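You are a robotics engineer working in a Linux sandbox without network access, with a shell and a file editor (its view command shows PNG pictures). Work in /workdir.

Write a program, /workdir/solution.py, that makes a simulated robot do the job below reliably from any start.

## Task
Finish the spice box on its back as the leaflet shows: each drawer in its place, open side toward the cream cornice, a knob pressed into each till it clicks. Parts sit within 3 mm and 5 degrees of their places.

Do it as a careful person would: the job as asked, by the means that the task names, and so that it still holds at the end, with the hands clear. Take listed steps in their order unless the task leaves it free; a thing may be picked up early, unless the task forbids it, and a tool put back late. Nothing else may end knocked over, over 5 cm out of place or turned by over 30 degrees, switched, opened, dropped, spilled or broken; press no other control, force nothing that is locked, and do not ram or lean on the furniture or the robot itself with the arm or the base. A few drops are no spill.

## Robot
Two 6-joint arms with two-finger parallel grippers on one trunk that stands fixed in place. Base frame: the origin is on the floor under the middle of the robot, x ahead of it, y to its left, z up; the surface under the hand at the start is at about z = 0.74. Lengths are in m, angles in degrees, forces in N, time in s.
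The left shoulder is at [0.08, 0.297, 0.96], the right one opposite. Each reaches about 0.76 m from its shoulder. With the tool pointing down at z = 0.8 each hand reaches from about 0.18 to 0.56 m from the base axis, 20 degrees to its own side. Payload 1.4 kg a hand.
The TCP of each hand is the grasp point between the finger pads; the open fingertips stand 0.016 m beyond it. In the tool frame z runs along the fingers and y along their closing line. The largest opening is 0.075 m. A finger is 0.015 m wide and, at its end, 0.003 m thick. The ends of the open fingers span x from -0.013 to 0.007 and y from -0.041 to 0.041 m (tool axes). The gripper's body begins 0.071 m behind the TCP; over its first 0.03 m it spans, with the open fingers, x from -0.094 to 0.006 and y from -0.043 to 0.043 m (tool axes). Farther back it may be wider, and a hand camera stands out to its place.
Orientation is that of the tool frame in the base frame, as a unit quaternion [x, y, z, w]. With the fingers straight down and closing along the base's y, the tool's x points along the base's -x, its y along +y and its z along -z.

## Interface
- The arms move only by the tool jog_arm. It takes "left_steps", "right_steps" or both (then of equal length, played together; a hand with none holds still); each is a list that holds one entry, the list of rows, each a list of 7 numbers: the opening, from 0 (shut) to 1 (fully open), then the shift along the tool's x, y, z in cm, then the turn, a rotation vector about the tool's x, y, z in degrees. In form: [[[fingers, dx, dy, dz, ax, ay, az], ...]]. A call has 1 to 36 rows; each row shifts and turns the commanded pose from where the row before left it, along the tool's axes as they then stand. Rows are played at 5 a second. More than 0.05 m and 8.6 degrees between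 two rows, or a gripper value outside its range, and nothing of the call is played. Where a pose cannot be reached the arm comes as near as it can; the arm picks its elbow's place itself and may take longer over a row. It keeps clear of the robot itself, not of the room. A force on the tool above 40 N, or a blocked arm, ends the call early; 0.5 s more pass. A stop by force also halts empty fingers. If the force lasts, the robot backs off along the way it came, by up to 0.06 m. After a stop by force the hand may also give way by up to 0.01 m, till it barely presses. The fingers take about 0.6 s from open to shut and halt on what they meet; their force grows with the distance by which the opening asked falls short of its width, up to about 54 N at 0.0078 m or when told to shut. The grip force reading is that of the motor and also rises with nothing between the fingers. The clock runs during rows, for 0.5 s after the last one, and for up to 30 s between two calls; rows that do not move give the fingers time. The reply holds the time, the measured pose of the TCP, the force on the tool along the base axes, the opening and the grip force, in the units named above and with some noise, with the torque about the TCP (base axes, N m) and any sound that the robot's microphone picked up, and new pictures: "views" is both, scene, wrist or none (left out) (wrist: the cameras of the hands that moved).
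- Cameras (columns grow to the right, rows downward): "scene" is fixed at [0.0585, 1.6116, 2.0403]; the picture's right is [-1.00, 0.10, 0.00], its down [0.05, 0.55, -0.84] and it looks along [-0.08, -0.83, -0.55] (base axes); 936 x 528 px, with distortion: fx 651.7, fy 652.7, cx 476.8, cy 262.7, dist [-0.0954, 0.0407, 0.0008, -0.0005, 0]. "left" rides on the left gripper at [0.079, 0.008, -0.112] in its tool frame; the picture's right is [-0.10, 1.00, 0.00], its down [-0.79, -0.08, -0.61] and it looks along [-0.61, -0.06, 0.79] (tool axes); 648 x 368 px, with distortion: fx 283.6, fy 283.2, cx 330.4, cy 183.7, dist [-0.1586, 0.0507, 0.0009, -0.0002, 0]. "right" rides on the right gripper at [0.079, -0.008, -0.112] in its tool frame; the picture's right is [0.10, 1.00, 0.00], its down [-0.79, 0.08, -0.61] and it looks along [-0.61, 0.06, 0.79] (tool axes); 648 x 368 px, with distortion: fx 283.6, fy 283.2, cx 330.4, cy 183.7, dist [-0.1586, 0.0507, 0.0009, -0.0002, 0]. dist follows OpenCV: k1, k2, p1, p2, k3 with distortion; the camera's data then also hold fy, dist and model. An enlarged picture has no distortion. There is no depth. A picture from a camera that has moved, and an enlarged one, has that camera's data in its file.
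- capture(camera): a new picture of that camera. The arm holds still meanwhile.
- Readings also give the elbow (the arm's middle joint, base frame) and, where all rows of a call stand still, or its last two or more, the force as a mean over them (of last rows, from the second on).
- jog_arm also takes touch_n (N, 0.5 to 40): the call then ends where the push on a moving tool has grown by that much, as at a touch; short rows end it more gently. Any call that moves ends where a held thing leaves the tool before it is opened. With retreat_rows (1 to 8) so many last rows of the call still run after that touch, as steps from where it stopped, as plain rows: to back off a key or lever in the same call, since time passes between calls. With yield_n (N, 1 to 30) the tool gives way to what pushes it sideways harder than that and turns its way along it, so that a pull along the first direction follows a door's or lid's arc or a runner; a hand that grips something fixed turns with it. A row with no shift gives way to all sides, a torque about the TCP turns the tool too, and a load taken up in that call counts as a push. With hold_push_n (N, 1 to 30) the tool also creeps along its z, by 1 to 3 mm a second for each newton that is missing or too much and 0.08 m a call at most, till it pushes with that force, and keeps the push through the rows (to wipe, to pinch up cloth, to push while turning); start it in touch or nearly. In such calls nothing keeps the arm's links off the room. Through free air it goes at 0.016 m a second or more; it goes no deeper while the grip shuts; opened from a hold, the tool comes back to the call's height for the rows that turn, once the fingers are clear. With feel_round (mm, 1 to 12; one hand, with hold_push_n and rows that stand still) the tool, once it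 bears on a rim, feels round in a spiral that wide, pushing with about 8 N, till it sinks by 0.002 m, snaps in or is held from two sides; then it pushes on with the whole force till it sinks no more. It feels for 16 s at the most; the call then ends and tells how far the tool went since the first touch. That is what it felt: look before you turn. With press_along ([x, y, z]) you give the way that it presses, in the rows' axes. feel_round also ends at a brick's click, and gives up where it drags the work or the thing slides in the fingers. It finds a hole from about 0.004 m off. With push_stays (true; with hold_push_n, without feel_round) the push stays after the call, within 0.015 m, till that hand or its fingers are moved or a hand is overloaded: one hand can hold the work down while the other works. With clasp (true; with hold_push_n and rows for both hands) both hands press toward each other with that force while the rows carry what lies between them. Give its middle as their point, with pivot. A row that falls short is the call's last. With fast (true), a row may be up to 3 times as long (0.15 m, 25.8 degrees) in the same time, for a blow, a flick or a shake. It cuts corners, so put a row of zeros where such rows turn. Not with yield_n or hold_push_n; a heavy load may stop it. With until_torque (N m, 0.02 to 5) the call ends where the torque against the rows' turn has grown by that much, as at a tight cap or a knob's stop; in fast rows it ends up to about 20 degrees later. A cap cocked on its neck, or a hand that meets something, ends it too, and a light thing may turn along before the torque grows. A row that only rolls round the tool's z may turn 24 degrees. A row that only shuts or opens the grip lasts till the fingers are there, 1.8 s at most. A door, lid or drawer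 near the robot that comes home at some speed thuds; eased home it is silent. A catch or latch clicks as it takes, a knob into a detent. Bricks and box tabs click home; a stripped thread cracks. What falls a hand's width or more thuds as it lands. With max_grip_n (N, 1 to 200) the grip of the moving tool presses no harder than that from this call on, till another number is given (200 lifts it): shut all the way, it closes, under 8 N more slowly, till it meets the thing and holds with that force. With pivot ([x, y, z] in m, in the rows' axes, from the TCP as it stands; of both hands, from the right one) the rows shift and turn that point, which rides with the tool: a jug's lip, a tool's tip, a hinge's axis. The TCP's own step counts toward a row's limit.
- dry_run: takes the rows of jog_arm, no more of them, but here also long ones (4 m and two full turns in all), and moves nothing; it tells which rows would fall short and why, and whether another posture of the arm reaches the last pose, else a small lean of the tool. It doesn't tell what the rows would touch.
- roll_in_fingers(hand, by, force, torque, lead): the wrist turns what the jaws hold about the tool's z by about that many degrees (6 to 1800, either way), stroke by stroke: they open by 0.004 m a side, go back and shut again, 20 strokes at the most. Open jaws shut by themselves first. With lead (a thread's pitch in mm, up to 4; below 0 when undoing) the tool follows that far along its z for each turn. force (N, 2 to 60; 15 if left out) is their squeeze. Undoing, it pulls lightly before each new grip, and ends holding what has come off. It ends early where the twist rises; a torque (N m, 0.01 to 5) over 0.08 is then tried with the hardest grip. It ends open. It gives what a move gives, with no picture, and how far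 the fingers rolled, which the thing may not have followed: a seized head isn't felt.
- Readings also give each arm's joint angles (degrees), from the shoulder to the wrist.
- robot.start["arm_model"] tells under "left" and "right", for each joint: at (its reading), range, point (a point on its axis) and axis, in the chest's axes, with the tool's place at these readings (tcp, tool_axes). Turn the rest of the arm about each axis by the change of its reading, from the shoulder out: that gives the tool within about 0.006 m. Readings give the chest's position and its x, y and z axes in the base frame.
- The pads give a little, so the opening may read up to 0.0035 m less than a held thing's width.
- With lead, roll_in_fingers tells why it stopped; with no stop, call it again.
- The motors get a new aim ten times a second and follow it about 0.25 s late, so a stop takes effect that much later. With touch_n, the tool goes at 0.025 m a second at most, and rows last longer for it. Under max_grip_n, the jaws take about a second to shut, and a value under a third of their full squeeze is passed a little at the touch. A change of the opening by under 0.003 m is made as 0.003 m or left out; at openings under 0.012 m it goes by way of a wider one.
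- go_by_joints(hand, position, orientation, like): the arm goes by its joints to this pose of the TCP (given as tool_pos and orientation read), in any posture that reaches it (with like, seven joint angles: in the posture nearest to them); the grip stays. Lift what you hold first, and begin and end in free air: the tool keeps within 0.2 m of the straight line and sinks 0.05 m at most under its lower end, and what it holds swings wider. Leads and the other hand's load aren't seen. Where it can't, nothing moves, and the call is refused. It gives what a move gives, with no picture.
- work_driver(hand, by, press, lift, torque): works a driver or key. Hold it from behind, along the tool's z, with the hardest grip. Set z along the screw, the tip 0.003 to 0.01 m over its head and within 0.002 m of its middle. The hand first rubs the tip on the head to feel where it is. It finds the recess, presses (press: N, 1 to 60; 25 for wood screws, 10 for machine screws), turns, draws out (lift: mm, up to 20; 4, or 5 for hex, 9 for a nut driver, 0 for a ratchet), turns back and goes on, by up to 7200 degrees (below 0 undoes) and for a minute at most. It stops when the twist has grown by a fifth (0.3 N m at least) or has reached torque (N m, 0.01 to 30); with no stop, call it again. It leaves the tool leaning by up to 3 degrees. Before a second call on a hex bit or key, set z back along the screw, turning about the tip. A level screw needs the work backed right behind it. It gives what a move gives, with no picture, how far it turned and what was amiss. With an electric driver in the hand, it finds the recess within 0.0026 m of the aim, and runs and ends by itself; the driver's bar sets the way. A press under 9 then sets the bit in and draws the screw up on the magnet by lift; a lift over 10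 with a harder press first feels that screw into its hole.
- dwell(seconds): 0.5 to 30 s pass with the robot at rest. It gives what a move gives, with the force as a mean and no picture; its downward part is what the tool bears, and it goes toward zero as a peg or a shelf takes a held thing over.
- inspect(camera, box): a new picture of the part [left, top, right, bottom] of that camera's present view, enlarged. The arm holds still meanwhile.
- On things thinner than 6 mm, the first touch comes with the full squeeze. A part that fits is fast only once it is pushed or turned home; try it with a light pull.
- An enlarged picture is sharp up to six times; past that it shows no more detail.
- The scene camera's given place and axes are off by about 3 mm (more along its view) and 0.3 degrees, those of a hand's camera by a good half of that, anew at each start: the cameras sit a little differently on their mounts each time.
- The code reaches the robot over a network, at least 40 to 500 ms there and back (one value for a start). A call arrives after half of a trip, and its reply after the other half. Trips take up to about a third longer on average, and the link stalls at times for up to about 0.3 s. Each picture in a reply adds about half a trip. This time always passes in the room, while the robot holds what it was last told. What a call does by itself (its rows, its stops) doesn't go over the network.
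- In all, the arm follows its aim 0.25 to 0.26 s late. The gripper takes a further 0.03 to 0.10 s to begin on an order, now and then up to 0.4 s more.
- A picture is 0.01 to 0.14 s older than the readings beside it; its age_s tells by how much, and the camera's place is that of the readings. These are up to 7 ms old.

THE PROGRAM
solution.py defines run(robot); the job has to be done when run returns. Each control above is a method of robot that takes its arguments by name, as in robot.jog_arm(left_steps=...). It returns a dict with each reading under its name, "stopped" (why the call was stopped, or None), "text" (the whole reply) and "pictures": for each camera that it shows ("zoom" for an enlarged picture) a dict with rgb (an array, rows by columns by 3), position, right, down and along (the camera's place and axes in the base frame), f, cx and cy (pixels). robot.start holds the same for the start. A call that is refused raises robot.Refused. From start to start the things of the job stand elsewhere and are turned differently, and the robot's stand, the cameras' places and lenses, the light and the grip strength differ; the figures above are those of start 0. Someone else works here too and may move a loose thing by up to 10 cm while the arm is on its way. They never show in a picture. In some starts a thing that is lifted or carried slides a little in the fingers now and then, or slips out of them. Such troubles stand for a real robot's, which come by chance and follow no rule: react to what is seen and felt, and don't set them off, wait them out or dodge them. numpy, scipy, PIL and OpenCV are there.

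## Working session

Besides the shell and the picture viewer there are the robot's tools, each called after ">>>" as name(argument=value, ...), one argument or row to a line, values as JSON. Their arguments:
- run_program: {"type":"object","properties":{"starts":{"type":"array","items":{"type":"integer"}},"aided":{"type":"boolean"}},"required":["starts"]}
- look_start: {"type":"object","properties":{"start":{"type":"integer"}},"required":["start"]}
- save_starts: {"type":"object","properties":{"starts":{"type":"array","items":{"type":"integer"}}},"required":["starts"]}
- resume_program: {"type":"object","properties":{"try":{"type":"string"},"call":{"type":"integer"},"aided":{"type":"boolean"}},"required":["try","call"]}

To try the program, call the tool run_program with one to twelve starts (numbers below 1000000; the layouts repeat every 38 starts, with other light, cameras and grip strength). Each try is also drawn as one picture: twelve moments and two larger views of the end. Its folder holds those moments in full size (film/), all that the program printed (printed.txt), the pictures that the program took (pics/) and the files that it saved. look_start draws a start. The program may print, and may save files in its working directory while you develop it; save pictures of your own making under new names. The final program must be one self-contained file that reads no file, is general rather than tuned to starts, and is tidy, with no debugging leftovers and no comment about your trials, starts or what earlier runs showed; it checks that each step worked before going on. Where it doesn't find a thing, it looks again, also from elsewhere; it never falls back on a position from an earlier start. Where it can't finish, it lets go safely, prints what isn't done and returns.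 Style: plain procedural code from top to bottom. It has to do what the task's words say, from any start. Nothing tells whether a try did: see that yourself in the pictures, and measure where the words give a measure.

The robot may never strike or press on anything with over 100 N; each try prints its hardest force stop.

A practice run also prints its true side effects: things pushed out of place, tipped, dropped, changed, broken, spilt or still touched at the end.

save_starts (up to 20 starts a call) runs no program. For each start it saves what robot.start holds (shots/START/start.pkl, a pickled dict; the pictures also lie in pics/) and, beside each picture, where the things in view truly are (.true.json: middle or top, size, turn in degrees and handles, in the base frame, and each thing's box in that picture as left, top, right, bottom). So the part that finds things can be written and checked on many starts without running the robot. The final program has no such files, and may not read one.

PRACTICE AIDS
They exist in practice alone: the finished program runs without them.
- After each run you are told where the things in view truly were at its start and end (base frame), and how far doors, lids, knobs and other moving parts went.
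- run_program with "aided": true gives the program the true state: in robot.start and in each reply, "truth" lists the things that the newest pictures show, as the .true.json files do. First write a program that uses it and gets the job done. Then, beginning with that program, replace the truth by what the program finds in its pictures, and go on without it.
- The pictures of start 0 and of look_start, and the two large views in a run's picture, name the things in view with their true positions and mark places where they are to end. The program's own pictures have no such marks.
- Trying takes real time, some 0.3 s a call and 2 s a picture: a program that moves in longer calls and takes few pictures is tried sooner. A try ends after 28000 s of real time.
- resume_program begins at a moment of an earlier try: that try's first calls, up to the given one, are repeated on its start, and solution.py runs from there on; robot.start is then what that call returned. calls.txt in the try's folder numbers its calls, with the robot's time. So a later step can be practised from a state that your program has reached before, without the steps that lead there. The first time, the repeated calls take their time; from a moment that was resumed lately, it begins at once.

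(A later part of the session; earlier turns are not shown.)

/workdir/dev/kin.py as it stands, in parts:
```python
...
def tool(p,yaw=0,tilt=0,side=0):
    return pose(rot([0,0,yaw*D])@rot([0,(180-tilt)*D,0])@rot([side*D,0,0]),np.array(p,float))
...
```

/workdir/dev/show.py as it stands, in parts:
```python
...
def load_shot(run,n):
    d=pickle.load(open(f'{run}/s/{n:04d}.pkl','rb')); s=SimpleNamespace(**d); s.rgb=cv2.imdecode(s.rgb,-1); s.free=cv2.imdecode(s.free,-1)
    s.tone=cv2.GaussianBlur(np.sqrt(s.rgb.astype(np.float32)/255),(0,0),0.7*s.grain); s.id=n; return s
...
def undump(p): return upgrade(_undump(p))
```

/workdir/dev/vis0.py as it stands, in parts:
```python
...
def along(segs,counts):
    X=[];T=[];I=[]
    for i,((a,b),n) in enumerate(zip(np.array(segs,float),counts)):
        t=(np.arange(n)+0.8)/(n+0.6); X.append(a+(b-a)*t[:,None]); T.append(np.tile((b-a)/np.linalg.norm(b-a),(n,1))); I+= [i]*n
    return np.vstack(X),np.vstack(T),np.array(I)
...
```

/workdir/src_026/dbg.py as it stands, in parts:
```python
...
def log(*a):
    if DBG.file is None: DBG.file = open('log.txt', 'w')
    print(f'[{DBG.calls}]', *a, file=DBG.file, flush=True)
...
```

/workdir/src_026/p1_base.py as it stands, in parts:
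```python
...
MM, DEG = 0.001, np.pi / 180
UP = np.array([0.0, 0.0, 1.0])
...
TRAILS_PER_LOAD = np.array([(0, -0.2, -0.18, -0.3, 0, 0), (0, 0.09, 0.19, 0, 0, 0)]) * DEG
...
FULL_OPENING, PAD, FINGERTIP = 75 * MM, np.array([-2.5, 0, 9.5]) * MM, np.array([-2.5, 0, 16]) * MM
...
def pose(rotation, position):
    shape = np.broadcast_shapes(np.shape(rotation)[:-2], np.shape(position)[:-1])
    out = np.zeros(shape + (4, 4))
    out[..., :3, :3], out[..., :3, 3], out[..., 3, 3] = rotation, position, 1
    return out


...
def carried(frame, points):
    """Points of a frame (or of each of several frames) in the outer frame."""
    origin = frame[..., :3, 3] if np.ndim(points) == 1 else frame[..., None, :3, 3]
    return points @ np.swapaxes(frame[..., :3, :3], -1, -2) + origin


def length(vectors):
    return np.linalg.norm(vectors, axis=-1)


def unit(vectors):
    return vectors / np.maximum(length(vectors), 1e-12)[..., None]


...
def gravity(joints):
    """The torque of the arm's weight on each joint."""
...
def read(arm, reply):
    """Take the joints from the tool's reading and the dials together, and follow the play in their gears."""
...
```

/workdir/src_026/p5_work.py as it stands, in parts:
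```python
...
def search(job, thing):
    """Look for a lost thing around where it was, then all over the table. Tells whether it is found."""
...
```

```bash
cd /workdir/dev; cat > pegs2.py <<'E'
from show import *
import re
rows=[]
for f in sorted(glob.glob(f'/workdir/runs/{sys.argv[1]}_start*/log.txt')):
    run=os.path.dirname(f); last=None; to=None
    for l in open(f):
        m=re.match(r'\[(\d+)\] MOVE knob (\w+) cost ([\d.]+) to (\w+)',l)
        if m: to=m[4]
        m=re.match(r'\[(\d+)\]\s+held knob zoom \S+ hits (\d+)',l)
        if m: last=int(m[1]); hits=int(m[2])
        m=re.search(r'hole (\d\.\d+) (\d+)',l)
        if m: hole=int(m[2])
        m=re.search(r'peg \((.*?)\) \[(.*?)\]',l)
        if m:
            s=load_shot(run,last); off=[float(a) for a in m[1].split(',')]; d=float(m[2].split()[2])
            dr=[t for t in s.truth if t['name'].startswith(to)]
            if not dr: continue
            dc=np.array(dr[0]['centre'])
            kn=min([t for t in s.truth if 'knob' in t['name']],key=lambda t:length(np.array(t['centre'])-dc-(0,0,.057)))
            kc=np.array(kn['centre'])
            sideways=unit(s.tool[:3,1]*(1,1,0)); along=np.cross(UP,sideways)
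            e=(kc-dc)/MM
            print(os.path.basename(run)[9:],last,to,'hits',hits,'hole',hole,'off',off,'true along/across/z',np.round([e@along-off[0],e@sideways-off[1],e[2]-57],1),'tilt',kn['tilt'],'yaw-along',round((kn['yaw']-np.arctan2(along[1],along[0])/DEG)%360),'OK' if d<-5.5 else d)
E
python3 pegs2.py 026 | cut -c1-140 | awk 'NR<=150'
```

```text
0 433 yellow hits 72 hole 16 off [0.0, 0.0] true along/across/z [-0.9 -0.4 -2. ] tilt 1 yaw-along 114 OK
0 476 cream hits 44 hole 9 off [0.0, 0.0] true along/across/z [-0.1  2.  -0. ] tilt 1 yaw-along 203 OK
0 521 blue hits 75 hole 22 off [0.0, 0.0] true along/across/z [-0.4 -0.9  1. ] tilt 1 yaw-along 23 OK
0 568 purple hits 34 hole 10 off [0.0, 0.0] true along/across/z [ 2.9 -1.3  1. ] tilt 1 yaw-along 171 OK
0 624 teal hits 78 hole 11 off [0.0, 0.0] true along/across/z [ 0.6 -0.8 -5. ] tilt 1 yaw-along 9 OK
0 682 green hits 83 hole 14 off [0.0, 0.0] true along/across/z [ 1.3  0.5 -2. ] tilt 0 yaw-along 26 -0.89
0 694 green hits 84 hole 5 off [1.8, 0.0] true along/across/z [ 0.3  2.3 -2. ] tilt 0 yaw-along 26 -0.66
0 704 green hits 84 hole 3 off [-1.8, 0.0] true along/across/z [-0.   0.8 -1. ] tilt 0 yaw-along 27 -1.39
0 715 green hits 82 hole 12 off [0.0, 0.0] true along/across/z [ 0.4  0.9 -3. ] tilt 1 yaw-along 26 OK
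0 751 orange hits 24 hole 3 off [0.0, 0.0] true along/across/z [-0.4  0.9 -0. ] tilt 2 yaw-along 170 OK
18 367 blue hits 34 hole 0 off [0.0, 0.0] true along/across/z [ 1.4  0.3 -1. ] tilt 3 yaw-along 21 -3.53
18 378 blue hits 33 hole 0 off [1.8, 0.0] true along/across/z [-2.  -2.2  2. ] tilt 3 yaw-along 22 -4.68
18 387 blue hits 34 hole 0 off [-1.8, 0.0] true along/across/z [-1.4 -1.6  1. ] tilt 3 yaw-along 21 -3.63
18 400 blue hits 33 hole 0 off [0.0, 0.0] true along/across/z [-0.5 -0.9  1. ] tilt 4 yaw-along 21 OK
18 442 yellow hits 45 hole 0 off [0.0, 0.0] true along/across/z [ 0.4  1.4 -0. ] tilt 2 yaw-along 190 -2.67
18 454 yellow hits 47 hole 0 off [1.8, 0.0] true along/across/z [-1.8  0.  -0. ] tilt 3 yaw-along 190 -2.3
18 464 yellow hits 47 hole 0 off [-1.8, 0.0] true along/across/z [-0.4 -0.1 -2. ] tilt 4 yaw-along 190 -2.6
18 476 yellow hits 47 hole 0 off [0.0, 0.0] true along/across/z [-2.4  2.1 -1. ] tilt 3 yaw-along 190 -1.81
18 489 yellow hits 48 hole 0 off [3.4, 0.8] true along/across/z [-2.7  1.9 -0. ] tilt 3 yaw-along 190 -2.21
18 502 yellow hits 47 hole 0 off [-3.4, -0.8] true along/across/z [-0.2  1.  -1. ] tilt 4 yaw-along 190 -2.01
18 516 yellow hits 47 hole 0 off [0.0, 1.6] true along/across/z [-2.9  1.4  1. ] tilt 3 yaw-along 189 -1.55
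18 527 yellow hits 47 hole 0 off [0.0, -1.6] true along/across/z [-1.4  2.  -1. ] tilt 4 yaw-along 190 -1.99
18 561 yellow hits 24 hole 0 off [0.0, 0.0] true along/across/z [-0.8 -4.4  2. ] tilt 9 yaw-along 190 OK
18 625 green hits 46 hole 0 off [0.0, 0.0] true along/across/z [ 0.6 -2.2 -2. ] tilt 6 yaw-along 171 -2.2
18 637 green hits 37 hole 0 off [1.8, 0.0] true along/across/z [-0.5 -1.5  1. ] tilt 6 yaw-along 171 -2.42
18 651 green hits 36 hole 0 off [-1.8, 0.0] true along/across/z [ 0.2 -2.7 -0. ] tilt 5 yaw-along 171 -2.7
18 667 green hits 37 hole 0 off [0.0, 0.0] true along/across/z [-0.8 -2.1 -2. ] tilt 5 yaw-along 171 OK
18 707 teal hits 86 hole 24 off [0.0, 0.0] true along/across/z [ 0.  0. -0.] tilt 1 yaw-along 25 OK
18 765 purple hits 26 hole 4 off [0.0, 0.0] true along/across/z [ 1.6 -1.6 -1. ] tilt 7 yaw-along 169 -3.91
18 776 purple hits 27 hole 5 off [1.8, 0.0] true along/across/z [-0.8 -3.5  1. ] tilt 6 yaw-along 170 -3.84
18 786 purple hits 28 hole 3 off [-1.8, 0.0] true along/across/z [-0.1 -2.6 -0. ] tilt 6 yaw-along 170 -3.73
18 801 purple hits 23 hole 1 off [0.0, 0.0] true along/across/z [-1.9 -2.5 -2. ] tilt 9 yaw-along 170 -4.31
18 816 purple hits 27 hole 6 off [3.4, 0.8] true along/across/z [-2.8 -2.1 -1. ] tilt 6 yaw-along 170 -2.75
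18 827 purple hits 27 hole 0 off [-3.4, -0.8] true along/across/z [-1. -3. -1.] tilt 6 yaw-along 170 -2.86
18 838 purple hits 28 hole 1 off [0.0, 1.6] true along/across/z [-2.2 -1.9 -0. ] tilt 4 yaw-along 170 OK
18 896 cream hits 47 hole 0 off [0.0, 0.0] true along/across/z [-2.3 -2.8 -0. ] tilt 6 yaw-along 190 -2.27
18 910 cream hits 47 hole 0 off [1.8, 0.0] true along/across/z [-1.5 -1.  -0. ] tilt 5 yaw-along 189 OK
19 395 green hits 78 hole 13 off [0.0, 0.0] true along/across/z [-1.2  2.9 -1. ] tilt 1 yaw-along 351 -1.46
19 408 green hits 80 hole 13 off [1.8, 0.0] true along/across/z [ 1.1  1.3 -3. ] tilt 1 yaw-along 351 -0.45
19 418 green hits 81 hole 13 off [-1.8, 0.0] true along/across/z [-0.2  2.2 -2. ] tilt 0 yaw-along 351 OK
19 456 yellow hits 32 hole 0 off [0.0, 0.0] true along/across/z [ 0.  0. -2.] tilt 2 yaw-along 351 OK
19 504 blue hits 83 hole 24 off [0.0, 0.0] true along/across/z [ 0.8 -0.6 -3. ] tilt 1 yaw-along 7 OK
19 563 teal hits 68 hole 11 off [0.0, 0.0] true along/across/z [ 1.  2. -3.] tilt 1 yaw-along 353 OK
19 624 orange hits 78 hole 16 off [0.0, 0.0] true along/across/z [-1.4  0.1 -0. ] tilt 0 yaw-along 10 OK
19 667 purple hits 79 hole 20 off [0.0, 0.0] true along/across/z [-1.4 -0.1 -2. ] tilt 0 yaw-along 10 OK
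19 727 cream hits 82 hole 21 off [0.0, 0.0] true along/across/z [-1.4  0.2 -2. ] tilt 0 yaw-along 298 OK
24 336 blue hits 77 hole 17 off [0.0, 0.0] true along/across/z [-0.6 -0.8 -2. ] tilt 1 yaw-along 23 -0.21
24 347 blue hits 79 hole 4 off [1.8, 0.0] true along/across/z [-2.4 -0.8 -3. ] tilt 1 yaw-along 23 OK
24 402 yellow hits 45 hole 0 off [0.0, 0.0] true along/across/z [-1.  -3.5 -2. ] tilt 5 yaw-along 188 -2.32
24 413 yellow hits 45 hole 0 off [1.8, 0.0] true along/across/z [-1.2 -1.9 -1. ] tilt 6 yaw-along 189 -2.32
24 428 yellow hits 46 hole 0 off [-1.8, 0.0] true along/across/z [-0.1 -3.8 -2. ] tilt 9 yaw-along 189 -2.18
24 445 yellow hits 46 hole 0 off [0.0, 0.0] true along/across/z [-0.7 -4.4  1. ] tilt 9 yaw-along 189 -2.63
24 453 yellow hits 47 hole 0 off [3.4, 0.8] true along/across/z [-2.5 -3.7 -1. ] tilt 8 yaw-along 189 -1.94
24 467 yellow hits 41 hole 3 off [-3.4, -0.8] true along/across/z [-4.2 -4.8  1. ] tilt 10 yaw-along 189 -2.12
24 481 yellow hits 46 hole 0 off [0.0, 1.6] true along/across/z [-1.6 -3.2 -1. ] tilt 9 yaw-along 189 -2.62
24 492 yellow hits 48 hole 0 off [0.0, -1.6] true along/across/z [  1.9   2.2 -15. ] tilt 7 yaw-along 189 OK
24 551 green hits 83 hole 10 off [0.0, 0.0] true along/across/z [ 1.5  1.3 -3. ] tilt 1 yaw-along 351 -1.34
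24 565 green hits 82 hole 14 off [1.8, 0.0] true along/across/z [ 1.8  0.5 -2. ] tilt 0 yaw-along 350 -1.55
24 579 green hits 75 hole 11 off [-1.8, 0.0] true along/across/z [-1.8 -0.5 -1. ] tilt 1 yaw-along 351 -1.07
24 593 green hits 84 hole 16 off [0.0, 0.0] true along/across/z [ 0.7  0.7 -1. ] tilt 1 yaw-along 351 OK
24 647 teal hits 79 hole 16 off [0.0, 0.0] true along/across/z [-2.2 -0.1 -2. ] tilt 0 yaw-along 10 OK
24 707 cream hits 23 hole 0 off [0.0, 0.0] true along/across/z [-2.5 -1.9 -2. ] tilt 5 yaw-along 174 -2.23
24 718 cream hits 23 hole 0 off [1.8, 0.0] true along/across/z [-1.8 -3.2 -0. ] tilt 6 yaw-along 173 OK
24 780 purple hits 80 hole 20 off [0.0, 0.0] true along/across/z [ 0.  0. -1.] tilt 0 yaw-along 8 OK
24 848 orange hits 84 hole 20 off [0.0, 0.0] true along/across/z [-2.8 -0.1 -2. ] tilt 1 yaw-along 9 OK
3 378 green hits 69 hole 0 off [0.0, 0.0] true along/across/z [ 0.  0. -0.] tilt 2 yaw-along 18 -5.19
3 393 green hits 71 hole 0 off [1.8, 0.0] true along/across/z [-0.9  0.4 -0. ] tilt 2 yaw-along 18 -1.7
3 406 green hits 65 hole 0 off [-1.8, 0.0] true along/across/z [-0.4  0.2 -1. ] tilt 1 yaw-along 18 OK
3 450 yellow hits 24 hole 11 off [0.0, 0.0] true along/across/z [0. 0. 1.] tilt 11 yaw-along 189 -3.37
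3 462 yellow hits 27 hole 7 off [1.8, 0.0] true along/across/z [-1.6  2.  -1. ] tilt 1 yaw-along 190 OK
3 501 blue hits 49 hole 0 off [0.0, 0.0] true along/across/z [-2.5 -1.3 -0. ] tilt 1 yaw-along 316 -3.36
3 515 blue hits 49 hole 0 off [1.8, 0.0] true along/across/z [-4.5 -2.3 -3. ] tilt 4 yaw-along 315 -3.16
3 526 blue hits 44 hole 0 off [-1.8, 0.0] true along/across/z [-1.6 -1.1 -1. ] tilt 4 yaw-along 315 -3.53
3 541 blue hits 49 hole 0 off [0.0, 0.0] true along/across/z [-1.2 -0.7  1. ] tilt 4 yaw-along 315 -3.32
3 556 blue hits 48 hole 0 off [3.4, 0.8] true along/across/z [-1.2 -0.4 -2. ] tilt 4 yaw-along 315 -3.36
3 567 blue hits 49 hole 0 off [-3.4, -0.8] true along/across/z [-0.6 -2.2  2. ] tilt 4 yaw-along 315 -3.55
3 581 blue hits 50 hole 0 off [0.0, 1.6] true along/across/z [-1.6 -0.1 -1. ] tilt 4 yaw-along 315 -3.37
3 591 blue hits 48 hole 0 off [0.0, -1.6] true along/across/z [-1.5 -0.1  1. ] tilt 4 yaw-along 315 -3.43
3 626 blue hits 24 hole 0 off [0.0, 0.0] true along/across/z [-1.4  0.2 -1. ] tilt 4 yaw-along 350 -4.19
3 640 blue hits 25 hole 0 off [1.8, 0.0] true along/across/z [-1.   0.6 -2. ] tilt 2 yaw-along 351 -3.14
3 653 blue hits 47 hole 0 off [-1.8, 0.0] true along/across/z [ 1.2  0.8 -1. ] tilt 3 yaw-along 351 OK
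3 690 teal hits 72 hole 13 off [0.0, 0.0] true along/across/z [ 1.3  0.5 -2. ] tilt 1 yaw-along 352 OK
3 731 cream hits 37 hole 8 off [0.0, 0.0] true along/across/z [-0.1  1.  -1. ] tilt 2 yaw-along 173 -4.2
3 745 cream hits 38 hole 8 off [1.8, 0.0] true along/across/z [-3.   1.9 -1. ] tilt 2 yaw-along 173 OK
3 791 orange hits 45 hole 0 off [0.0, 0.0] true along/across/z [ 0.5 -0.9 -1. ] tilt 4 yaw-along 178 OK
3 829 purple hits 26 hole 7 off [0.0, 0.0] true along/across/z [ 1.2 -2.5 -1. ] tilt 1 yaw-along 171 OK
4 435 yellow hits 24 hole 9 off [0.0, 0.0] true along/across/z [ 0.1  1.  -1. ] tilt 1 yaw-along 192 OK
4 472 blue hits 75 hole 17 off [0.0, 0.0] true along/across/z [ 0.7 -0.7 -1. ] tilt 1 yaw-along 351 OK
4 538 green hits 85 hole 12 off [0.0, 0.0] true along/across/z [ 0.5 -0.9 -1. ] tilt 0 yaw-along 10 -1.77
4 548 green hits 80 hole 12 off [1.8, 0.0] true along/across/z [ 1.4 -1.6 -2. ] tilt 0 yaw-along 10 -1.66
4 558 green hits 83 hole 12 off [-1.8, 0.0] true along/across/z [ 1.4 -1.4 -0. ] tilt 1 yaw-along 10 OK
4 597 teal hits 18 hole 13 off [0.0, 0.0] true along/across/z [ 2.4 -1.5 -0. ] tilt 1 yaw-along 336 -0.92
4 609 teal hits 12 hole 0 off [1.8, 0.0] true along/across/z [ 4.7 -1.5 -3. ] tilt 0 yaw-along 336 -1.61
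4 622 teal hits 10 hole 0 off [-1.8, 0.0] true along/across/z [ 3.3 -1.7 -3. ] tilt 1 yaw-along 336 -1.92
4 638 teal hits 18 hole 8 off [0.0, 0.0] true along/across/z [ 4.6 -2.  -3. ] tilt 0 yaw-along 336 -0.86
4 648 teal hits 32 hole 0 off [3.4, 0.8] true along/across/z [ 0.7 -0.8 -0. ] tilt 1 yaw-along 336 0.43
4 662 teal hits 11 hole 9 off [-3.4, -0.8] true along/across/z [ 0.7 -0.9 -1. ] tilt 1 yaw-along 336 -2.13
4 669 teal hits 74 hole 9 off [0.0, 1.6] true along/across/z [ 3.2 -1.8 -2. ] tilt 10 yaw-along 335 -1.81
4 683 teal hits 72 hole 3 off [0.0, -1.6] true along/across/z [ 3.6 -0.6 -3. ] tilt 12 yaw-along 336 -0.82
4 721 teal hits 77 hole 13 off [0.0, 0.0] true along/across/z [-0.5 -1.3 -1. ] tilt 0 yaw-along 351 OK
4 771 purple hits 79 hole 23 off [0.0, 0.0] true along/across/z [-2.2 -0.4 -0. ] tilt 1 yaw-along 9 OK
4 828 orange hits 81 hole 19 off [0.0, 0.0] true along/across/z [-1.4  0.2 -2. ] tilt 1 yaw-along 11 OK
5 466 teal hits 81 hole 2 off [0.0, 0.0] true along/across/z [ 3.6  0.5 -5. ] tilt 1 yaw-along 9 -0.22
5 480 teal hits 83 hole 0 off [1.8, 0.0] true along/across/z [ 3.3  1.8 -7. ] tilt 1 yaw-along 9 -0.97
5 495 teal hits 82 hole 2 off [-1.8, 0.0] true along/across/z [ 2.6  2.1 -6. ] tilt 1 yaw-along 9 -0.31
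5 511 teal hits 79 hole 0 off [0.0, 0.0] true along/across/z [ 3.6  1.9 -7. ] tilt 0 yaw-along 9 -1.86
5 525 teal hits 77 hole 2 off [3.4, 0.8] true along/across/z [ 4.6  2.3 -6. ] tilt 1 yaw-along 9 -1.42
5 540 teal hits 77 hole 4 off [-3.4, -0.8] true along/across/z [ 4.8  0.7 -7. ] tilt 1 yaw-along 9 OK
5 585 blue hits 25 hole 0 off [0.0, 0.0] true along/across/z [ 1.4 -0.4 -5. ] tilt 2 yaw-along 170 OK
5 623 yellow hits 24 hole 0 off [0.0, 0.0] true along/across/z [ 0.2  2.  -1. ] tilt 1 yaw-along 173 -4.88
5 635 yellow hits 23 hole 0 off [1.8, 0.0] true along/across/z [-0.6  1.9  1. ] tilt 1 yaw-along 173 -3.66
5 645 yellow hits 33 hole 0 off [-1.8, 0.0] true along/across/z [-2.   2.4 -0. ] tilt 3 yaw-along 173 OK
5 690 green hits 71 hole 10 off [0.0, 0.0] true along/across/z [ 1.   0.2 -4. ] tilt 0 yaw-along 5 OK
5 730 orange hits 81 hole 19 off [0.0, 0.0] true along/across/z [-1.8 -0.8 -1. ] tilt 0 yaw-along 9 -0.77
5 742 orange hits 82 hole 14 off [1.8, 0.0] true along/across/z [-5.5 -1.6 -4. ] tilt 0 yaw-along 8 -0.81
5 753 orange hits 82 hole 18 off [-1.8, 0.0] true along/across/z [-6.7 -0.5 -1. ] tilt 0 yaw-along 9 -0.43
5 768 orange hits 82 hole 20 off [0.0, 0.0] true along/across/z [-3.1 -0.3 -1. ] tilt 1 yaw-along 8 OK
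5 838 cream hits 33 hole 0 off [0.0, 0.0] true along/across/z [-2.7 -3.  -0. ] tilt 6 yaw-along 187 -2.16
5 852 cream hits 38 hole 0 off [1.8, 0.0] true along/across/z [ 1.   0.1 -2. ] tilt 3 yaw-along 187 -2.32
5 867 cream hits 39 hole 0 off [-1.8, 0.0] true along/across/z [-1.  -0.1 -1. ] tilt 2 yaw-along 188 OK
5 915 purple hits 37 hole 0 off [0.0, 0.0] true along/across/z [ 0.3 -6.1 -6. ] tilt 2 yaw-along 191 -1.95
5 931 purple hits 36 hole 0 off [1.8, 0.0] true along/across/z [ 1.  -3.5 -6. ] tilt 1 yaw-along 191 -2.17
5 946 purple hits 34 hole 0 off [-1.8, 0.0] true along/across/z [ 1.6  1.  -3. ] tilt 3 yaw-along 192 -1.56
5 963 purple hits 34 hole 0 off [0.0, 0.0] true along/across/z [-0.8 -1.2 -3. ] tilt 1 yaw-along 191 -3.17
5 978 purple hits 34 hole 0 off [3.4, 0.8] true along/across/z [2.5 0.4 6. ] tilt 2 yaw-along 191 -2.94
5 994 purple hits 37 hole 0 off [-3.4, -0.8] true along/across/z [-0.3 -1.  -5. ] tilt 1 yaw-along 191 -2.79
5 1009 purple hits 37 hole 0 off [0.0, 1.6] true along/across/z [1.3 1.7 8. ] tilt 2 yaw-along 191 -2.52
5 1021 purple hits 34 hole 0 off [0.0, -1.6] true along/across/z [-1.   1.4 -2. ] tilt 1 yaw-along 191 OK
7 386 teal hits 82 hole 15 off [0.0, 0.0] true along/across/z [ 1.4 -0.1 -0. ] tilt 1 yaw-along 8 OK
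7 423 blue hits 78 hole 10 off [0.0, 0.0] true along/across/z [-0.2 -2.8 -4. ] tilt 2 yaw-along 352 -2.53
7 435 blue hits 79 hole 12 off [1.8, 0.0] true along/across/z [-1.2 -2.2 -2. ] tilt 1 yaw-along 353 -1.5
7 443 blue hits 81 hole 12 off [-1.8, 0.0] true along/across/z [ 0.3 -1.3 -2. ] tilt 1 yaw-along 353 -1.49
7 455 blue hits 76 hole 12 off [0.0, 0.0] true along/across/z [ 1.3 -1.5 -0. ] tilt 0 yaw-along 353 -2.54
7 464 blue hits 83 hole 16 off [3.4, 0.8] true along/across/z [ 0.1 -1.7 -1. ] tilt 0 yaw-along 353 -2.58
7 477 blue hits 76 hole 17 off [-3.4, -0.8] true along/across/z [ 1.2  0.2 -0. ] tilt 1 yaw-along 353 -3.44
7 491 blue hits 77 hole 14 off [0.0, 1.6] true along/across/z [ 0.7 -2.3 -2. ] tilt 0 yaw-along 353 OK
7 556 green hits 72 hole 5 off [0.0, 0.0] true along/across/z [-2.2  0.6 -3. ] tilt 0 yaw-along 45 OK
7 594 yellow hits 34 hole 8 off [0.0, 0.0] true along/across/z [ 2.1  0.7 -2. ] tilt 1 yaw-along 201 -2.16
7 604 yellow hits 34 hole 4 off [1.8, 0.0] true along/across/z [-1.3  3.  -0. ] tilt 1 yaw-along 201 -3.46
7 611 yellow hits 33 hole 4 off [-1.8, 0.0] true along/across/z [ 0.3  3.3 -1. ] tilt 1 yaw-along 202 OK
7 652 purple hits 70 hole 17 off [0.0, 0.0] true along/across/z [ 0.7 -0.7 -1. ] tilt 0 yaw-along 8 OK
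7 723 orange hits 78 hole 4 off [0.0, 0.0] true along/across/z [ 0.  0. -3.] tilt 1 yaw-along 10 -2.65
7 733 orange hits 80 hole 14 off [1.8, 0.0] true along/across/z [ 0.4  0.6 -1. ] tilt 1 yaw-along 11 -1.64
7 745 orange hits 80 hole 13 off [-1.8, 0.0] true along/across/z [-0.4 -0.6 -1. ] tilt 0 yaw-along 11 OK
7 810 cream hits 81 hole 17 off [0.0, 0.0] true along/across/z [-1.  -0.2 -1. ] tilt 0 yaw-along 8 OK
```

```bash
cd /workdir; grep -l "feel_round" runs/*/calls.txt src/*.py 2>/dev/null | head; grep -l "hold_push" runs/*/calls.txt src/*.py 2>/dev/null | head; head -c 600 runs/026_start5/calls.txt; echo; awk '{n=substr($1,2,length($1)-2)+0; if (n>=455 && n<=500) print}' runs/026_start5/log.txt | sed 's/  */ /g' | cut -c1-150; ls runs/026_start5 | head -30
```

```text
1 0.8 s go_by_joints
2 1.6 s go_by_joints
3 4.7 s jog_arm
4 6.8 s jog_arm
5 6.9 s capture
6 12.3 s jog_arm
7 12.4 s capture
8 18.7 s jog_arm
9 18.7 s capture
10 22.4 s jog_arm
11 22.5 s capture
12 29.1 s jog_arm
13 29.1 s capture
14 34.5 s jog_arm
15 34.6 s capture
16 38.4 s jog_arm
17 38.4 s capture
18 42.0 s jog_arm
19 42.1 s capture
20 46.3 s jog_arm
21 46.4 s capture
22 51.0 s jog_arm
23 51.1 s capture
24 55.9 s jog_arm
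25 56.0 s capture
26 58.9 s jog_arm
27 59.0 s capture
28 63.1 s jog_arm
29 63.2 s capture
30 66.4 s jog_arm
31 66.5 s capture
32 70.3 s jog_arm
33 70.3 s capture
34 72.8 s 
[455] settle 6 [ 0.07 -0.02 0.51 -0.2 -1.07 -0.44]
[456] take True 19.2 [-0.19 0.1 0.29 -1.77 0.27 -1.45]
[459] anchor left hits 190 share 0.59 [ 0.24 0.15 -0.03 -0.13 0.22 -0.34]
[460] held knob zoom 3.4 hits 83 share 0.97 of 1 [-0.26 0.4 -0. 0.6 -0.43 -1.35]
[460] hole 1.00 2 [ 0.48 -0.29 0.02]
[465] settle 4 [ 0.67 0.45 0.33 0.4 -2.02 2.27]
[466] held knob zoom 3.4 hits 81 share 0.94 of 1 [ 0.05 -0.09 -0. -0.1 0.16 0.27]
[466] hole 0.33 2 [ 1.39 -1.56 0.08]
[470] settle 4 [ 0.6 0.3 0.39 1.25 -2.01 3.01]
[472] peg (0, 0) [-1.02 2.27 -0.22] [-4.3 3.8 4.5]
[475] held knob zoom 3.4 hits 85 share 0.99 of 1 [-0.05 0.02 0. -0. 0.22 -0.31]
[475] hole 0.67 10 [ 1.27 -1.46 0.08]
[479] settle 4 [ 0.45 0.07 0.15 0.22 -2.17 4. ]
[480] held knob zoom 3.4 hits 83 share 0.95 of 1 [0.15 0.51 0. 0.18 0.03 0.1 ]
[480] hole 0.00 0 [0. 0. 0.]
[484] settle 4 [ 0.97 0.33 0.1 -0.2 -2.42 3.69]
[486] peg (1.8, 0) [-0.66 3.37 -0.97] [-2. 2.1 6.4]
[489] held knob zoom 3.4 hits 79 share 0.92 of 1 [-0.06 -0.46 0. -0.25 -0.01 -0.2 ]
[489] hole 0.67 16 [ 1.05 -1.44 0.08]
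[494] settle 4 [ 0.69 0.29 0.02 -0.48 -2.72 3.5 ]
[495] held knob zoom 3.4 hits 82 share 0.95 of 1 [-0. -0.03 0. -0.05 0.03 0.35]
[495] hole 0.33 2 [ 1.45 -0.97 0.07]
[499] settle 4 [ 0.71 0.31 0.06 -0.2 -2.38 3.12]
calls.txt
d1042.pkl
d106.pkl
d146.pkl
d179.pkl
d294.pkl
d349.pkl
d406.pkl
d439.pkl
d564.pkl
d605.pkl
d666.pkl
d712.pkl
d787.pkl
d889.pkl
film
film.png
log.txt
pics
printed.txt
ready.pkl
s
solution.py
trails.pkl
```

```bash
cd /workdir/dev; python3 - <<'E'
from show import *
run='../runs/026_start5'
for n in (459,460,466,475,480,489,495,504,511):
    try: s=load_shot(run,n)
    except Exception as e: print(n,'-'); continue
    print(n,s.joints/DEG,s.way,carried(s.tool,PAD)/MM)
job=undump(run+'/d564.pkl')
for a in job.arms: print(a.name,a.trails/DEG)
E
for s in 3 5 19 24 4 7 0 18; do python3 - $s <<'E'
import re,sys,numpy as np
L=open(f'/workdir/runs/026_start{sys.argv[1]}/log.txt').read().split('\n')
z=[];lat=[]
for k,l in enumerate(L):
    if ' peg (' in l:
        m=re.search(r'settle (\d+) \[(.*)\]',L[k-1])
        if m: v=np.array(m[2].split(),float); z.append(v[5]); lat.append(np.hypot(*v[3:5]))
print(sys.argv[1],len(z),'lat',np.round(np.percentile(lat,[50,75,90]),1),'z',np.round(np.percentile(z,[10,50,75,90]),1))
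E
done
```

```text
459 [-48.96  46.17  76.26  15.14   0.12  -1.37] [-1. -1.  1. -1.  1.  1.] [25.21 32.45 29.64]
460 [-48.96  46.17  76.26  15.14   0.12  -1.37] [-1. -1.  1. -1.  1.  1.] [25.3  32.37 29.76]
466 [-49.13  46.11  77.37  12.49   0.71  -0.88] [ 0.85 -0.66  0.31 -0.69 -0.37  0.34] [27.27 28.81 29.72]
475 [-49.15  46.32  76.19  14.3    0.89  -1.22] [ 0.45  0.79 -1.    1.    1.   -1.  ] [26.96 29.39 31.4 ]
480 [-49.1   46.09  77.51  12.89   0.6   -1.1 ] [ 0.33 -0.76  1.   -1.   -0.95 -0.19] [26.45 30.76 28.01]
489 [-49.18  46.19  75.17  15.91   1.01  -1.07] [-0.74  0.02 -1.    1.    1.   -0.02] [27.51 30.62 35.11]
495 [-49.15  47.11  75.78  13.3    0.78  -1.14] [-0.56  0.26  0.63 -1.   -0.52 -0.49] [30.52 27.31 28.61]
504 -
511 [-49.21  47.01  75.5   14.51   0.71  -0.99] [-0.88 -0.63  1.   -1.   -0.9   0.53] [28.44 29.13 28.  ]
left [[-0.35 -0.09 -0.25 -1.26 -1.32 -1.03]
 [ 0.35  0.03 -0.43  2.07  1.26  0.78]]
right [[-0.4  -0.3  -0.24 -1.23 -0.95 -0.76]
 [ 0.4   0.72 -0.36  1.26  0.91  0.67]]
3 21 lat [0.5 0.6 1.1] z [-2.1 -0.8  0.1  0.2]
5 26 lat [1.3 2.4 2.6] z [-1.3  0.6  4.4  5.2]
19 9 lat [0.6 0.6 1.3] z [-1.9 -0.5 -0.5 -0.1]
24 19 lat [0.5 0.7 0.8] z [-1.8 -1.  -0.2  0.1]
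4 16 lat [0.5 0.7 0.8] z [-2.  -0.7  0.   0.8]
7 17 lat [0.5 0.6 0.7] z [-2.1 -1.  -0.3  0.2]
0 10 lat [0.6 0.7 0.7] z [-2.1 -1.2 -0.6 -0.2]
18 27 lat [0.6 0.7 0.7] z [-1.8 -0.6 -0.   0.1]
```

```bash
cd /workdir/dev; python3 - <<'E'
from show import *
for st in (5,3,18,7):
    T=pickle.load(open(f'../runs/026_start{st}/trails.pkl','rb'))
    for name in ('left','right'):
        R=[t for t in T if t[0]==name]
        J=np.array([t[1] for t in R]); S=np.array([t[2] for t in R]); D=np.array([t[3] for t in R]); P=np.array([t[4] for t in R])
        out=[]
        for j in (1,2,3,4):
            for sg in (-1,1):
                m=S[:,j]*sg>DEG
                d=(D[m,j]-TRAILS_PER_LOAD[(sg+1)//2,j]*gravity(J[m])[:,j])/DEG
                out.append(f"{j}{'-+'[sg>0]} {np.median(d):.2f}±{(np.percentile(d,84)-np.percentile(d,16))/2:.2f}")
        print(st,name,' '.join(out))
T=pickle.load(open(f'../runs/026_start5/trails.pkl','rb'))
R=[t for t in T if t[0]=='left' and t[2][3]>DEG]
print(np.array([t[3][3] for t in R])/DEG)
R=[t for t in T if t[0]=='left' and t[2][1]>DEG]
print(np.array([t[3][1]-TRAILS_PER_LOAD[1,1]*gravity(t[1])[1] for t in R])/DEG)
E
awk '{n=substr($1,2,length($1)-2)+0; if (n>=905 && n<=965) print}' ../runs/026_start5/log.txt | grep "settle\|peg" | sed 's/  */ /g' | cut -c1-150
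```

```text
5 left 1- -0.16±0.67 1+ 0.20±0.65 2- -1.86±0.84 2+ -0.47±0.70 3- -1.22±0.52 3+ 2.40±0.68 4- -1.34±0.28 4+ 1.45±0.14
5 right 1- -0.27±0.25 1+ 0.61±0.26 2- -0.21±0.47 2+ -0.11±0.36 3- -1.30±0.26 3+ 1.37±0.30 4- -0.95±0.13 4+ 0.98±0.14
3 left 1- -0.17±0.27 1+ 0.60±0.23 2- -0.32±0.50 2+ -0.21±0.27 3- -1.41±0.24 3+ 1.41±0.34 4- -1.20±0.13 4+ 1.20±0.13
3 right 1- -0.02±0.20 1+ 0.45±0.24 2- -0.34±0.40 2+ -0.12±0.40 3- -1.40±0.23 3+ 1.37±0.25 4- -1.01±0.16 4+ 1.08±0.22
18 left 1- -0.08±0.25 1+ 0.52±0.19 2- -0.58±0.34 2+ -0.12±0.28 3- -1.24±0.21 3+ 1.43±0.31 4- -0.90±0.14 4+ 0.93±0.12
18 right 1- -0.02±0.27 1+ 0.48±0.21 2- -0.43±0.31 2+ -0.04±0.36 3- -1.37±0.29 3+ 1.38±0.23 4- -1.20±0.15 4+ 1.11±0.22
7 left 1- 0.19±0.18 1+ 0.36±0.24 2- -0.26±0.25 2+ -0.23±0.30 3- -1.07±0.24 3+ 1.27±0.29 4- -1.30±0.18 4+ 1.28±0.12
7 right 1- -0.09±0.15 1+ 0.41±0.24 2- -0.17±0.27 2+ -0.17±0.28 3- -1.26±0.26 3+ 1.26±0.24 4- -1.03±0.14 4+ 1.02±0.20
[1.43 1.47 0.97 3.02 1.74 3.11 2.34 2.85 2.39 2.17 2.39 2.2  0.9  1.8  2.02 1.7  2.73 3.93 3.36 3.26 2.49 2.41 2.58 2.65 2.96 3.35 2.8  1.93]
[ 0.66  0.97  0.02 -0.75  0.18 -0.77  0.16 -0.31 -0.39 -0.01  0.25  0.22 -0.04 -0.26 -0.37 -0.31 -0.08 -0.16  1.07  1.04  0.99  0.99  0.71  0.7   0.84  0.8   1.13  0.29]
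[905] settle 6 [ 0.21 -0.14 0.2 -0.86 -0.89 -0.74]
[914] settle 4 [ 2.33 -1.79 -0.56 1.38 -4.3 5.02]
[920] settle 4 [ 1.1 -0.06 0.12 -0.29 -3.14 4.4 ]
[922] peg (0, 0) [ 0.52 2.16 -1.95] [-1.6 3.9 5.1]
[930] settle 4 [ 0.56 -0.07 0.25 -0.38 -3.45 4.66]
[935] settle 4 [ 1.14 0.83 0.47 -1.19 -1.92 5.45]
[937] peg (1.8, 0) [ 2.93 2.75 -2.17] [-0.4 -0.6 6.1]
[945] settle 4 [ 2.23 0.76 0.59 -2.65 0.86 2.12]
[950] settle 4 [ 2.47 0.92 1.24 -0.75 -0.95 -2.56]
[952] peg (-1.8, 0) [-2.13 3.54 -1.56] [-0.5 -0.2 7.1]
[962] settle 4 [ 0.33 0.1 0.16 0.49 -2.56 2.06]
```

```bash
cd /workdir/dev; python3 - <<'E'
from show import *
np.set_printoptions(precision=1)
T=pickle.load(open(f'../runs/026_start5/trails.pkl','rb'))
R=[t for t in T if t[0]=='left']
for k,t in enumerate(R):
    if k%2==0 and k<100: print(k,np.round(t[1]/DEG).astype(int),t[2][1:4]/DEG,t[3][1:4]/DEG,t[4],t[5])
E
```

```text
0 [-30  11  87  72  -1   5] [-14.2  17.1 -11.6] [-0.7  0.  -1. ] 1.0 0
2 [-57  38  74  35  17 -68] [0. 0. 0.] [-0.4  0.5 -0.7] 1.0 0
4 [-65  22 105  29  12  83] [ -8.2  22.4 -15.8] [-2.   0.9 -1.5] 1.0 0
6 [ -65   45   48   80   32 -102] [0. 0. 0.] [ 0.8 -0.7  0.8] 1.0 0
8 [-45  59  27  72 -18  13] [0. 0. 0.] [-0.   1.8  0.1] 1.0 0
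10 [-12  30  79  77   3  47] [0. 0. 0.] [0.  0.4 0.7] 1.0 0
12 [-21   2 115  61  -8 -12] [0. 0. 0.] [-0.8  0.8 -0.7] 1.0 0
14 [-24  20  98  33  23 -10] [  6.7  -7.4 -10.1] [ 1.7 -1.4 -2. ] 1.0 0
16 [44  0 88 71  1 -1] [0. 0. 0.] [-0.2  0.2  0.9] 1.0 0
18 [45  1 87 71 -1  1] [0. 0. 0.] [-0.7  0.7  0.7] 1.0 0
20 [  9  59  63  69 -12 -56] [ 1.1  1.5 -2.9] [ 1.1  1.3 -1.8] 0.25 0
22 [  8  58  62  71 -11 -55] [-1.5 -1.2  2.7] [-2.2 -1.2  1.4] 0.25 36
24 [-56  50  84  63   6  23] [ 2.1 -0.3 -2.9] [ 1.1 -0.8 -1.1] 0.25 36
26 [45  1 88 72  1  0] [0. 0. 0.] [-1.1  0.5  0.4] 1.0 0
28 [-50  19  89  75  14  69] [0. 0. 0.] [ 0.8 -1.9  1.9] 1.0 0
30 [-64  24  94  63  34 -97] [0. 0. 0.] [ 0.8 -1.6  1.5] 1.0 0
32 [ -12   51   65   64  -12 -102] [26.1 -7.2 -2.5] [ 0.3 -1.1 -1.4] 1.0 0
34 [ -12   52   70   57  -13 -101] [ 0.8  1.1 -1.9] [ 0.7  0.7 -1.1] 0.15 0
36 [-41  51  68  68  13  73] [ 5.   8.2 -2.3] [ 1.2 -0.6 -0.2] 1.0 48
38 [-40  48  70  68  12  74] [-1.2 -2.   3.2] [-1.5 -3.5  3. ] 0.25 0
40 [-27  55  76  56 -29 -82] [0. 0. 0.] [-0.1 -0.8 -0.9] 1.0 0
42 [-27  60  75  51 -31 -82] [ 1.2  0.5 -1.6] [ 0.6  0.9 -1.6] 0.15 0
44 [-49  46  76  15   0  -1] [5. 0. 0.] [ 1.1 -1.1  0.1] 1.0 60
46 [-49  46  76  14   1  -1] [ 0.4 -3.2  3.6] [ 1.2 -3.2  3.1] 0.25 60
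48 [-49  47  75  15   1  -1] [ 1.4 -1.8 -0.2] [ 1.3 -2.5 -0.8] 0.25 60
50 [-49  47  75  16   1  -1] [0. 0. 0.] [-0.6 -0.5  0.7] 1.0 60
52 [-49  46  76  16   1  -1] [-0.5 -1.2  1.4] [-2.3 -2.5  2.2] 0.25 60
54 [-49  46  75  17   1  -1] [-0.9 -1.3  2.2] [-2.4 -2.4  2.4] 0.25 0
56 [45  2 87 72  1  1] [0. 0. 0.] [-1.7  1.4  0.4] 1.0 0
58 [-42  27 124  43   4  18] [ 2.4  1.  -3.9] [ 0.6  0.  -0.8] 0.25 0
60 [-42  25 123  47   4  19] [-2.9 -0.9  3.8] [-2.  -1.6  2.2] 0.25 60
62 [-11  53  80  56 -11 -66] [ 0.7  1.6 -2.7] [ 0.4  1.3 -1.6] 0.25 60
64 [45  1 87 71  0 -1] [0. 0. 0.] [-1.1  0.9  0.6] 1.0 0
66 [-57  35 111  13 -33  50] [ 3.8 -4.   1.5] [ 0.7 -1.8  2. ] 0.25 0
68 [-57  33 111  16 -33  51] [-2.5 -0.8  3.3] [-1.9 -2.1  1.7] 0.25 60
70 [-65  50  73  49  35 107] [ 1.2 -2.3  1.1] [ 2.1 -3.4  2.7] 0.25 60
72 [-64  51  73  50  35 107] [ 0.8 -2.8  0.5] [ 1.8 -3.1  1.9] 0.25 60
74 [-65  51  73  49  35 106] [ 1.  -2.   0.5] [ 1.8 -3.3  2.7] 0.25 60
76 [-65  50  74  50  35 106] [0. 0. 0.] [ 0.7 -3.4  1.1] 1.0 60
78 [-65  51  72  51  35 106] [ 0.3 -3.4  3.8] [ 1.8 -2.8  2.5] 0.25 60
80 [-65  51  72  49  36 106] [ 1.6 -1.9  1.7] [ 1.8 -2.8  2.4] 0.25 60
82 [-65  50  74  48  35 106] [-0.3  0.2 -1.2] [-1.6 -1.5 -0.1] 0.25 60
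84 [-65  52  71  51  35 106] [ 1.4 -3.4  0.6] [ 1.9 -3.2  2.1] 0.25 60
86 [-65  51  72  50  35 106] [ 1.6 -6.2  6.5] [ 2.2 -3.5  3.3] 0.25 60
88 [-49  47  65  48  -2   4] [ 4.3 -3.1 -1.6] [ 1.3 -2.4 -1. ] 1.0 0
90 [-49  45  64  50  -2   5] [-0.4 -2.7  3.1] [-2.2 -2.4  1.9] 0.25 0
```

```bash
cd /workdir/dev; cat > pegs3.py <<'E'
from show import *
import re
R=[]
for f in sorted(glob.glob(f'/workdir/runs/{sys.argv[1]}_start*/log.txt')):
    run=os.path.dirname(f); last=None; to=None; cur=None
    for l in open(f):
        m=re.match(r'\[(\d+)\] MOVE knob (\w+) cost ([\d.]+) to (\w+).*tilt ([\d.]+) ([\d.]+)',l)
        if m: to=m[4]; cur=dict(t=(m[5],m[6]),tilts=[],n=0); R.append(cur)
        m=re.match(r'\[(\d+)\]\s+held knob zoom \S+ hits (\d+)',l)
        if m: last=int(m[1]); hits=int(m[2])
        m=re.search(r'peg \((.*?)\) \[(.*?)\]',l)
        if m:
            s=load_shot(run,last)
            dr=[t for t in s.truth if t['name'].startswith(to)]
            if not dr: continue
            dc=np.array(dr[0]['centre'])
            kn=min([t for t in s.truth if 'knob' in t['name']],key=lambda t:length(np.array(t['centre'])-dc-(0,0,.057)))
            cur['tilts'].append(kn['tilt']); cur['ok']=float(m[2].split()[2])<-5.5
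            if 'th' not in cur: cur['th']=np.arccos(unit(s.pose[:3,3]-carried(s.tool,PAD))[2])/DEG; cur['id']=(os.path.basename(run)[9:],last,hits)
for c in sorted([c for c in R if 'th' in c],key=lambda c:c['th']): print(round(c['th']),c['id'],c['t'],c['tilts'],c['ok'])
E
python3 pegs3.py 026
```

```text
2 ('5', 915, 37) ('42.0', '35.0') [2, 1, 3, 1, 2, 1, 2, 1] True
2 ('24', 707, 23) ('42.0', '34.0') [5, 6] True
3 ('3', 626, 24) ('42.0', '32.0') [4, 2, 3] True
5 ('18', 367, 34) ('42.0', '34.0') [3, 3, 3, 4] True
5 ('18', 442, 45) ('42.0', '27.0') [2, 3, 4, 3, 3, 4, 3, 4] False
6 ('24', 402, 45) ('48.0', '28.0') [5, 6, 9, 9, 8, 10, 9, 7] True
6 ('18', 896, 47) ('48.0', '27.0') [6, 5] True
6 ('3', 791, 45) ('48.0', '28.0') [4] True
7 ('18', 625, 46) ('48.0', '27.0') [6, 6, 5, 5] True
7 ('3', 501, 49) ('37.0', '40.0') [1, 4, 4, 4, 4, 4, 4, 4] False
11 ('5', 838, 33) ('48.0', '20.0') [6, 3, 2] True
11 ('18', 561, 24) ('48.0', '22.0') [9] True
13 ('5', 623, 24) ('30.0', '45.0') [1, 1, 3] True
16 ('5', 585, 25) ('24.0', '50.0') [2] True
18 ('0', 751, 24) ('24.0', '52.0') [2] True
21 ('3', 829, 26) ('18.0', '54.0') [1] True
23 ('18', 765, 26) ('24.0', '52.0') [7, 6, 6, 9, 6, 6, 4] True
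23 ('0', 476, 44) ('22.0', '57.0') [1] True
24 ('0', 568, 34) ('18.0', '58.0') [1] True
28 ('3', 731, 37) ('18.0', '58.0') [2, 2] True
29 ('4', 435, 24) ('12.0', '62.0') [1] True
32 ('7', 594, 34) ('17.0', '65.0') [1, 1, 1] True
32 ('3', 450, 24) ('18.0', '55.0') [11, 1] True
72 ('0', 624, 78) ('30.0', '39.0') [1] True
73 ('19', 563, 68) ('36.0', '39.0') [1] True
73 ('7', 423, 78) ('7.0', '40.0') [2, 1, 1, 0, 0, 1, 0] True
78 ('24', 551, 83) ('30.0', '45.0') [1, 0, 1, 1] True
78 ('5', 730, 81) ('30.0', '44.0') [0, 0, 0, 1] True
78 ('24', 848, 84) ('30.0', '45.0') [1] True
79 ('4', 472, 75) ('30.0', '44.0') [1] True
79 ('24', 780, 80) ('30.0', '46.0') [0] True
79 ('19', 395, 78) ('30.0', '45.0') [1, 1, 0] True
79 ('19', 667, 79) ('30.0', '45.0') [0] True
79 ('4', 771, 79) ('30.0', '45.0') [1] True
79 ('7', 810, 81) ('30.0', '44.0') [0] True
80 ('5', 466, 81) ('30.0', '45.0') [1, 1, 1, 0, 1, 1] True
80 ('3', 690, 72) ('30.0', '45.0') [1] True
80 ('7', 386, 82) ('30.0', '45.0') [1] True
80 ('4', 828, 81) ('30.0', '46.0') [1] True
80 ('24', 647, 79) ('30.0', '47.0') [0] True
80 ('4', 538, 85) ('30.0', '46.0') [0, 0, 1] True
80 ('19', 727, 82) ('30.0', '47.0') [0] True
80 ('0', 433, 72) ('30.0', '46.0') [1] True
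81 ('7', 723, 78) ('30.0', '47.0') [1, 1, 0] True
81 ('19', 624, 78) ('30.0', '47.0') [0] True
82 ('0', 682, 83) ('30.0', '46.0') [0, 0, 0, 1] True
83 ('7', 556, 72) ('30.0', '44.0') [0] True
85 ('0', 521, 75) ('26.0', '51.0') [1] True
86 ('5', 690, 71) ('18.0', '53.0') [0] True
87 ('4', 721, 77) ('24.0', '53.0') [0] True
89 ('7', 652, 70) ('24.0', '52.0') [0] True
90 ('24', 336, 77) ('21.0', '55.0') [1, 1] True
101 ('19', 504, 83) ('14.0', '64.0') [1] True
102 ('18', 707, 86) ('17.0', '65.0') [1] True
105 ('3', 378, 69) ('14.0', '68.0') [2, 2, 1] True
108 ('19', 456, 32) ('6.0', '69.0') [2] True
109 ('4', 597, 18) ('14.0', '68.0') [1, 0, 1, 0, 1, 1, 10, 12] False
```

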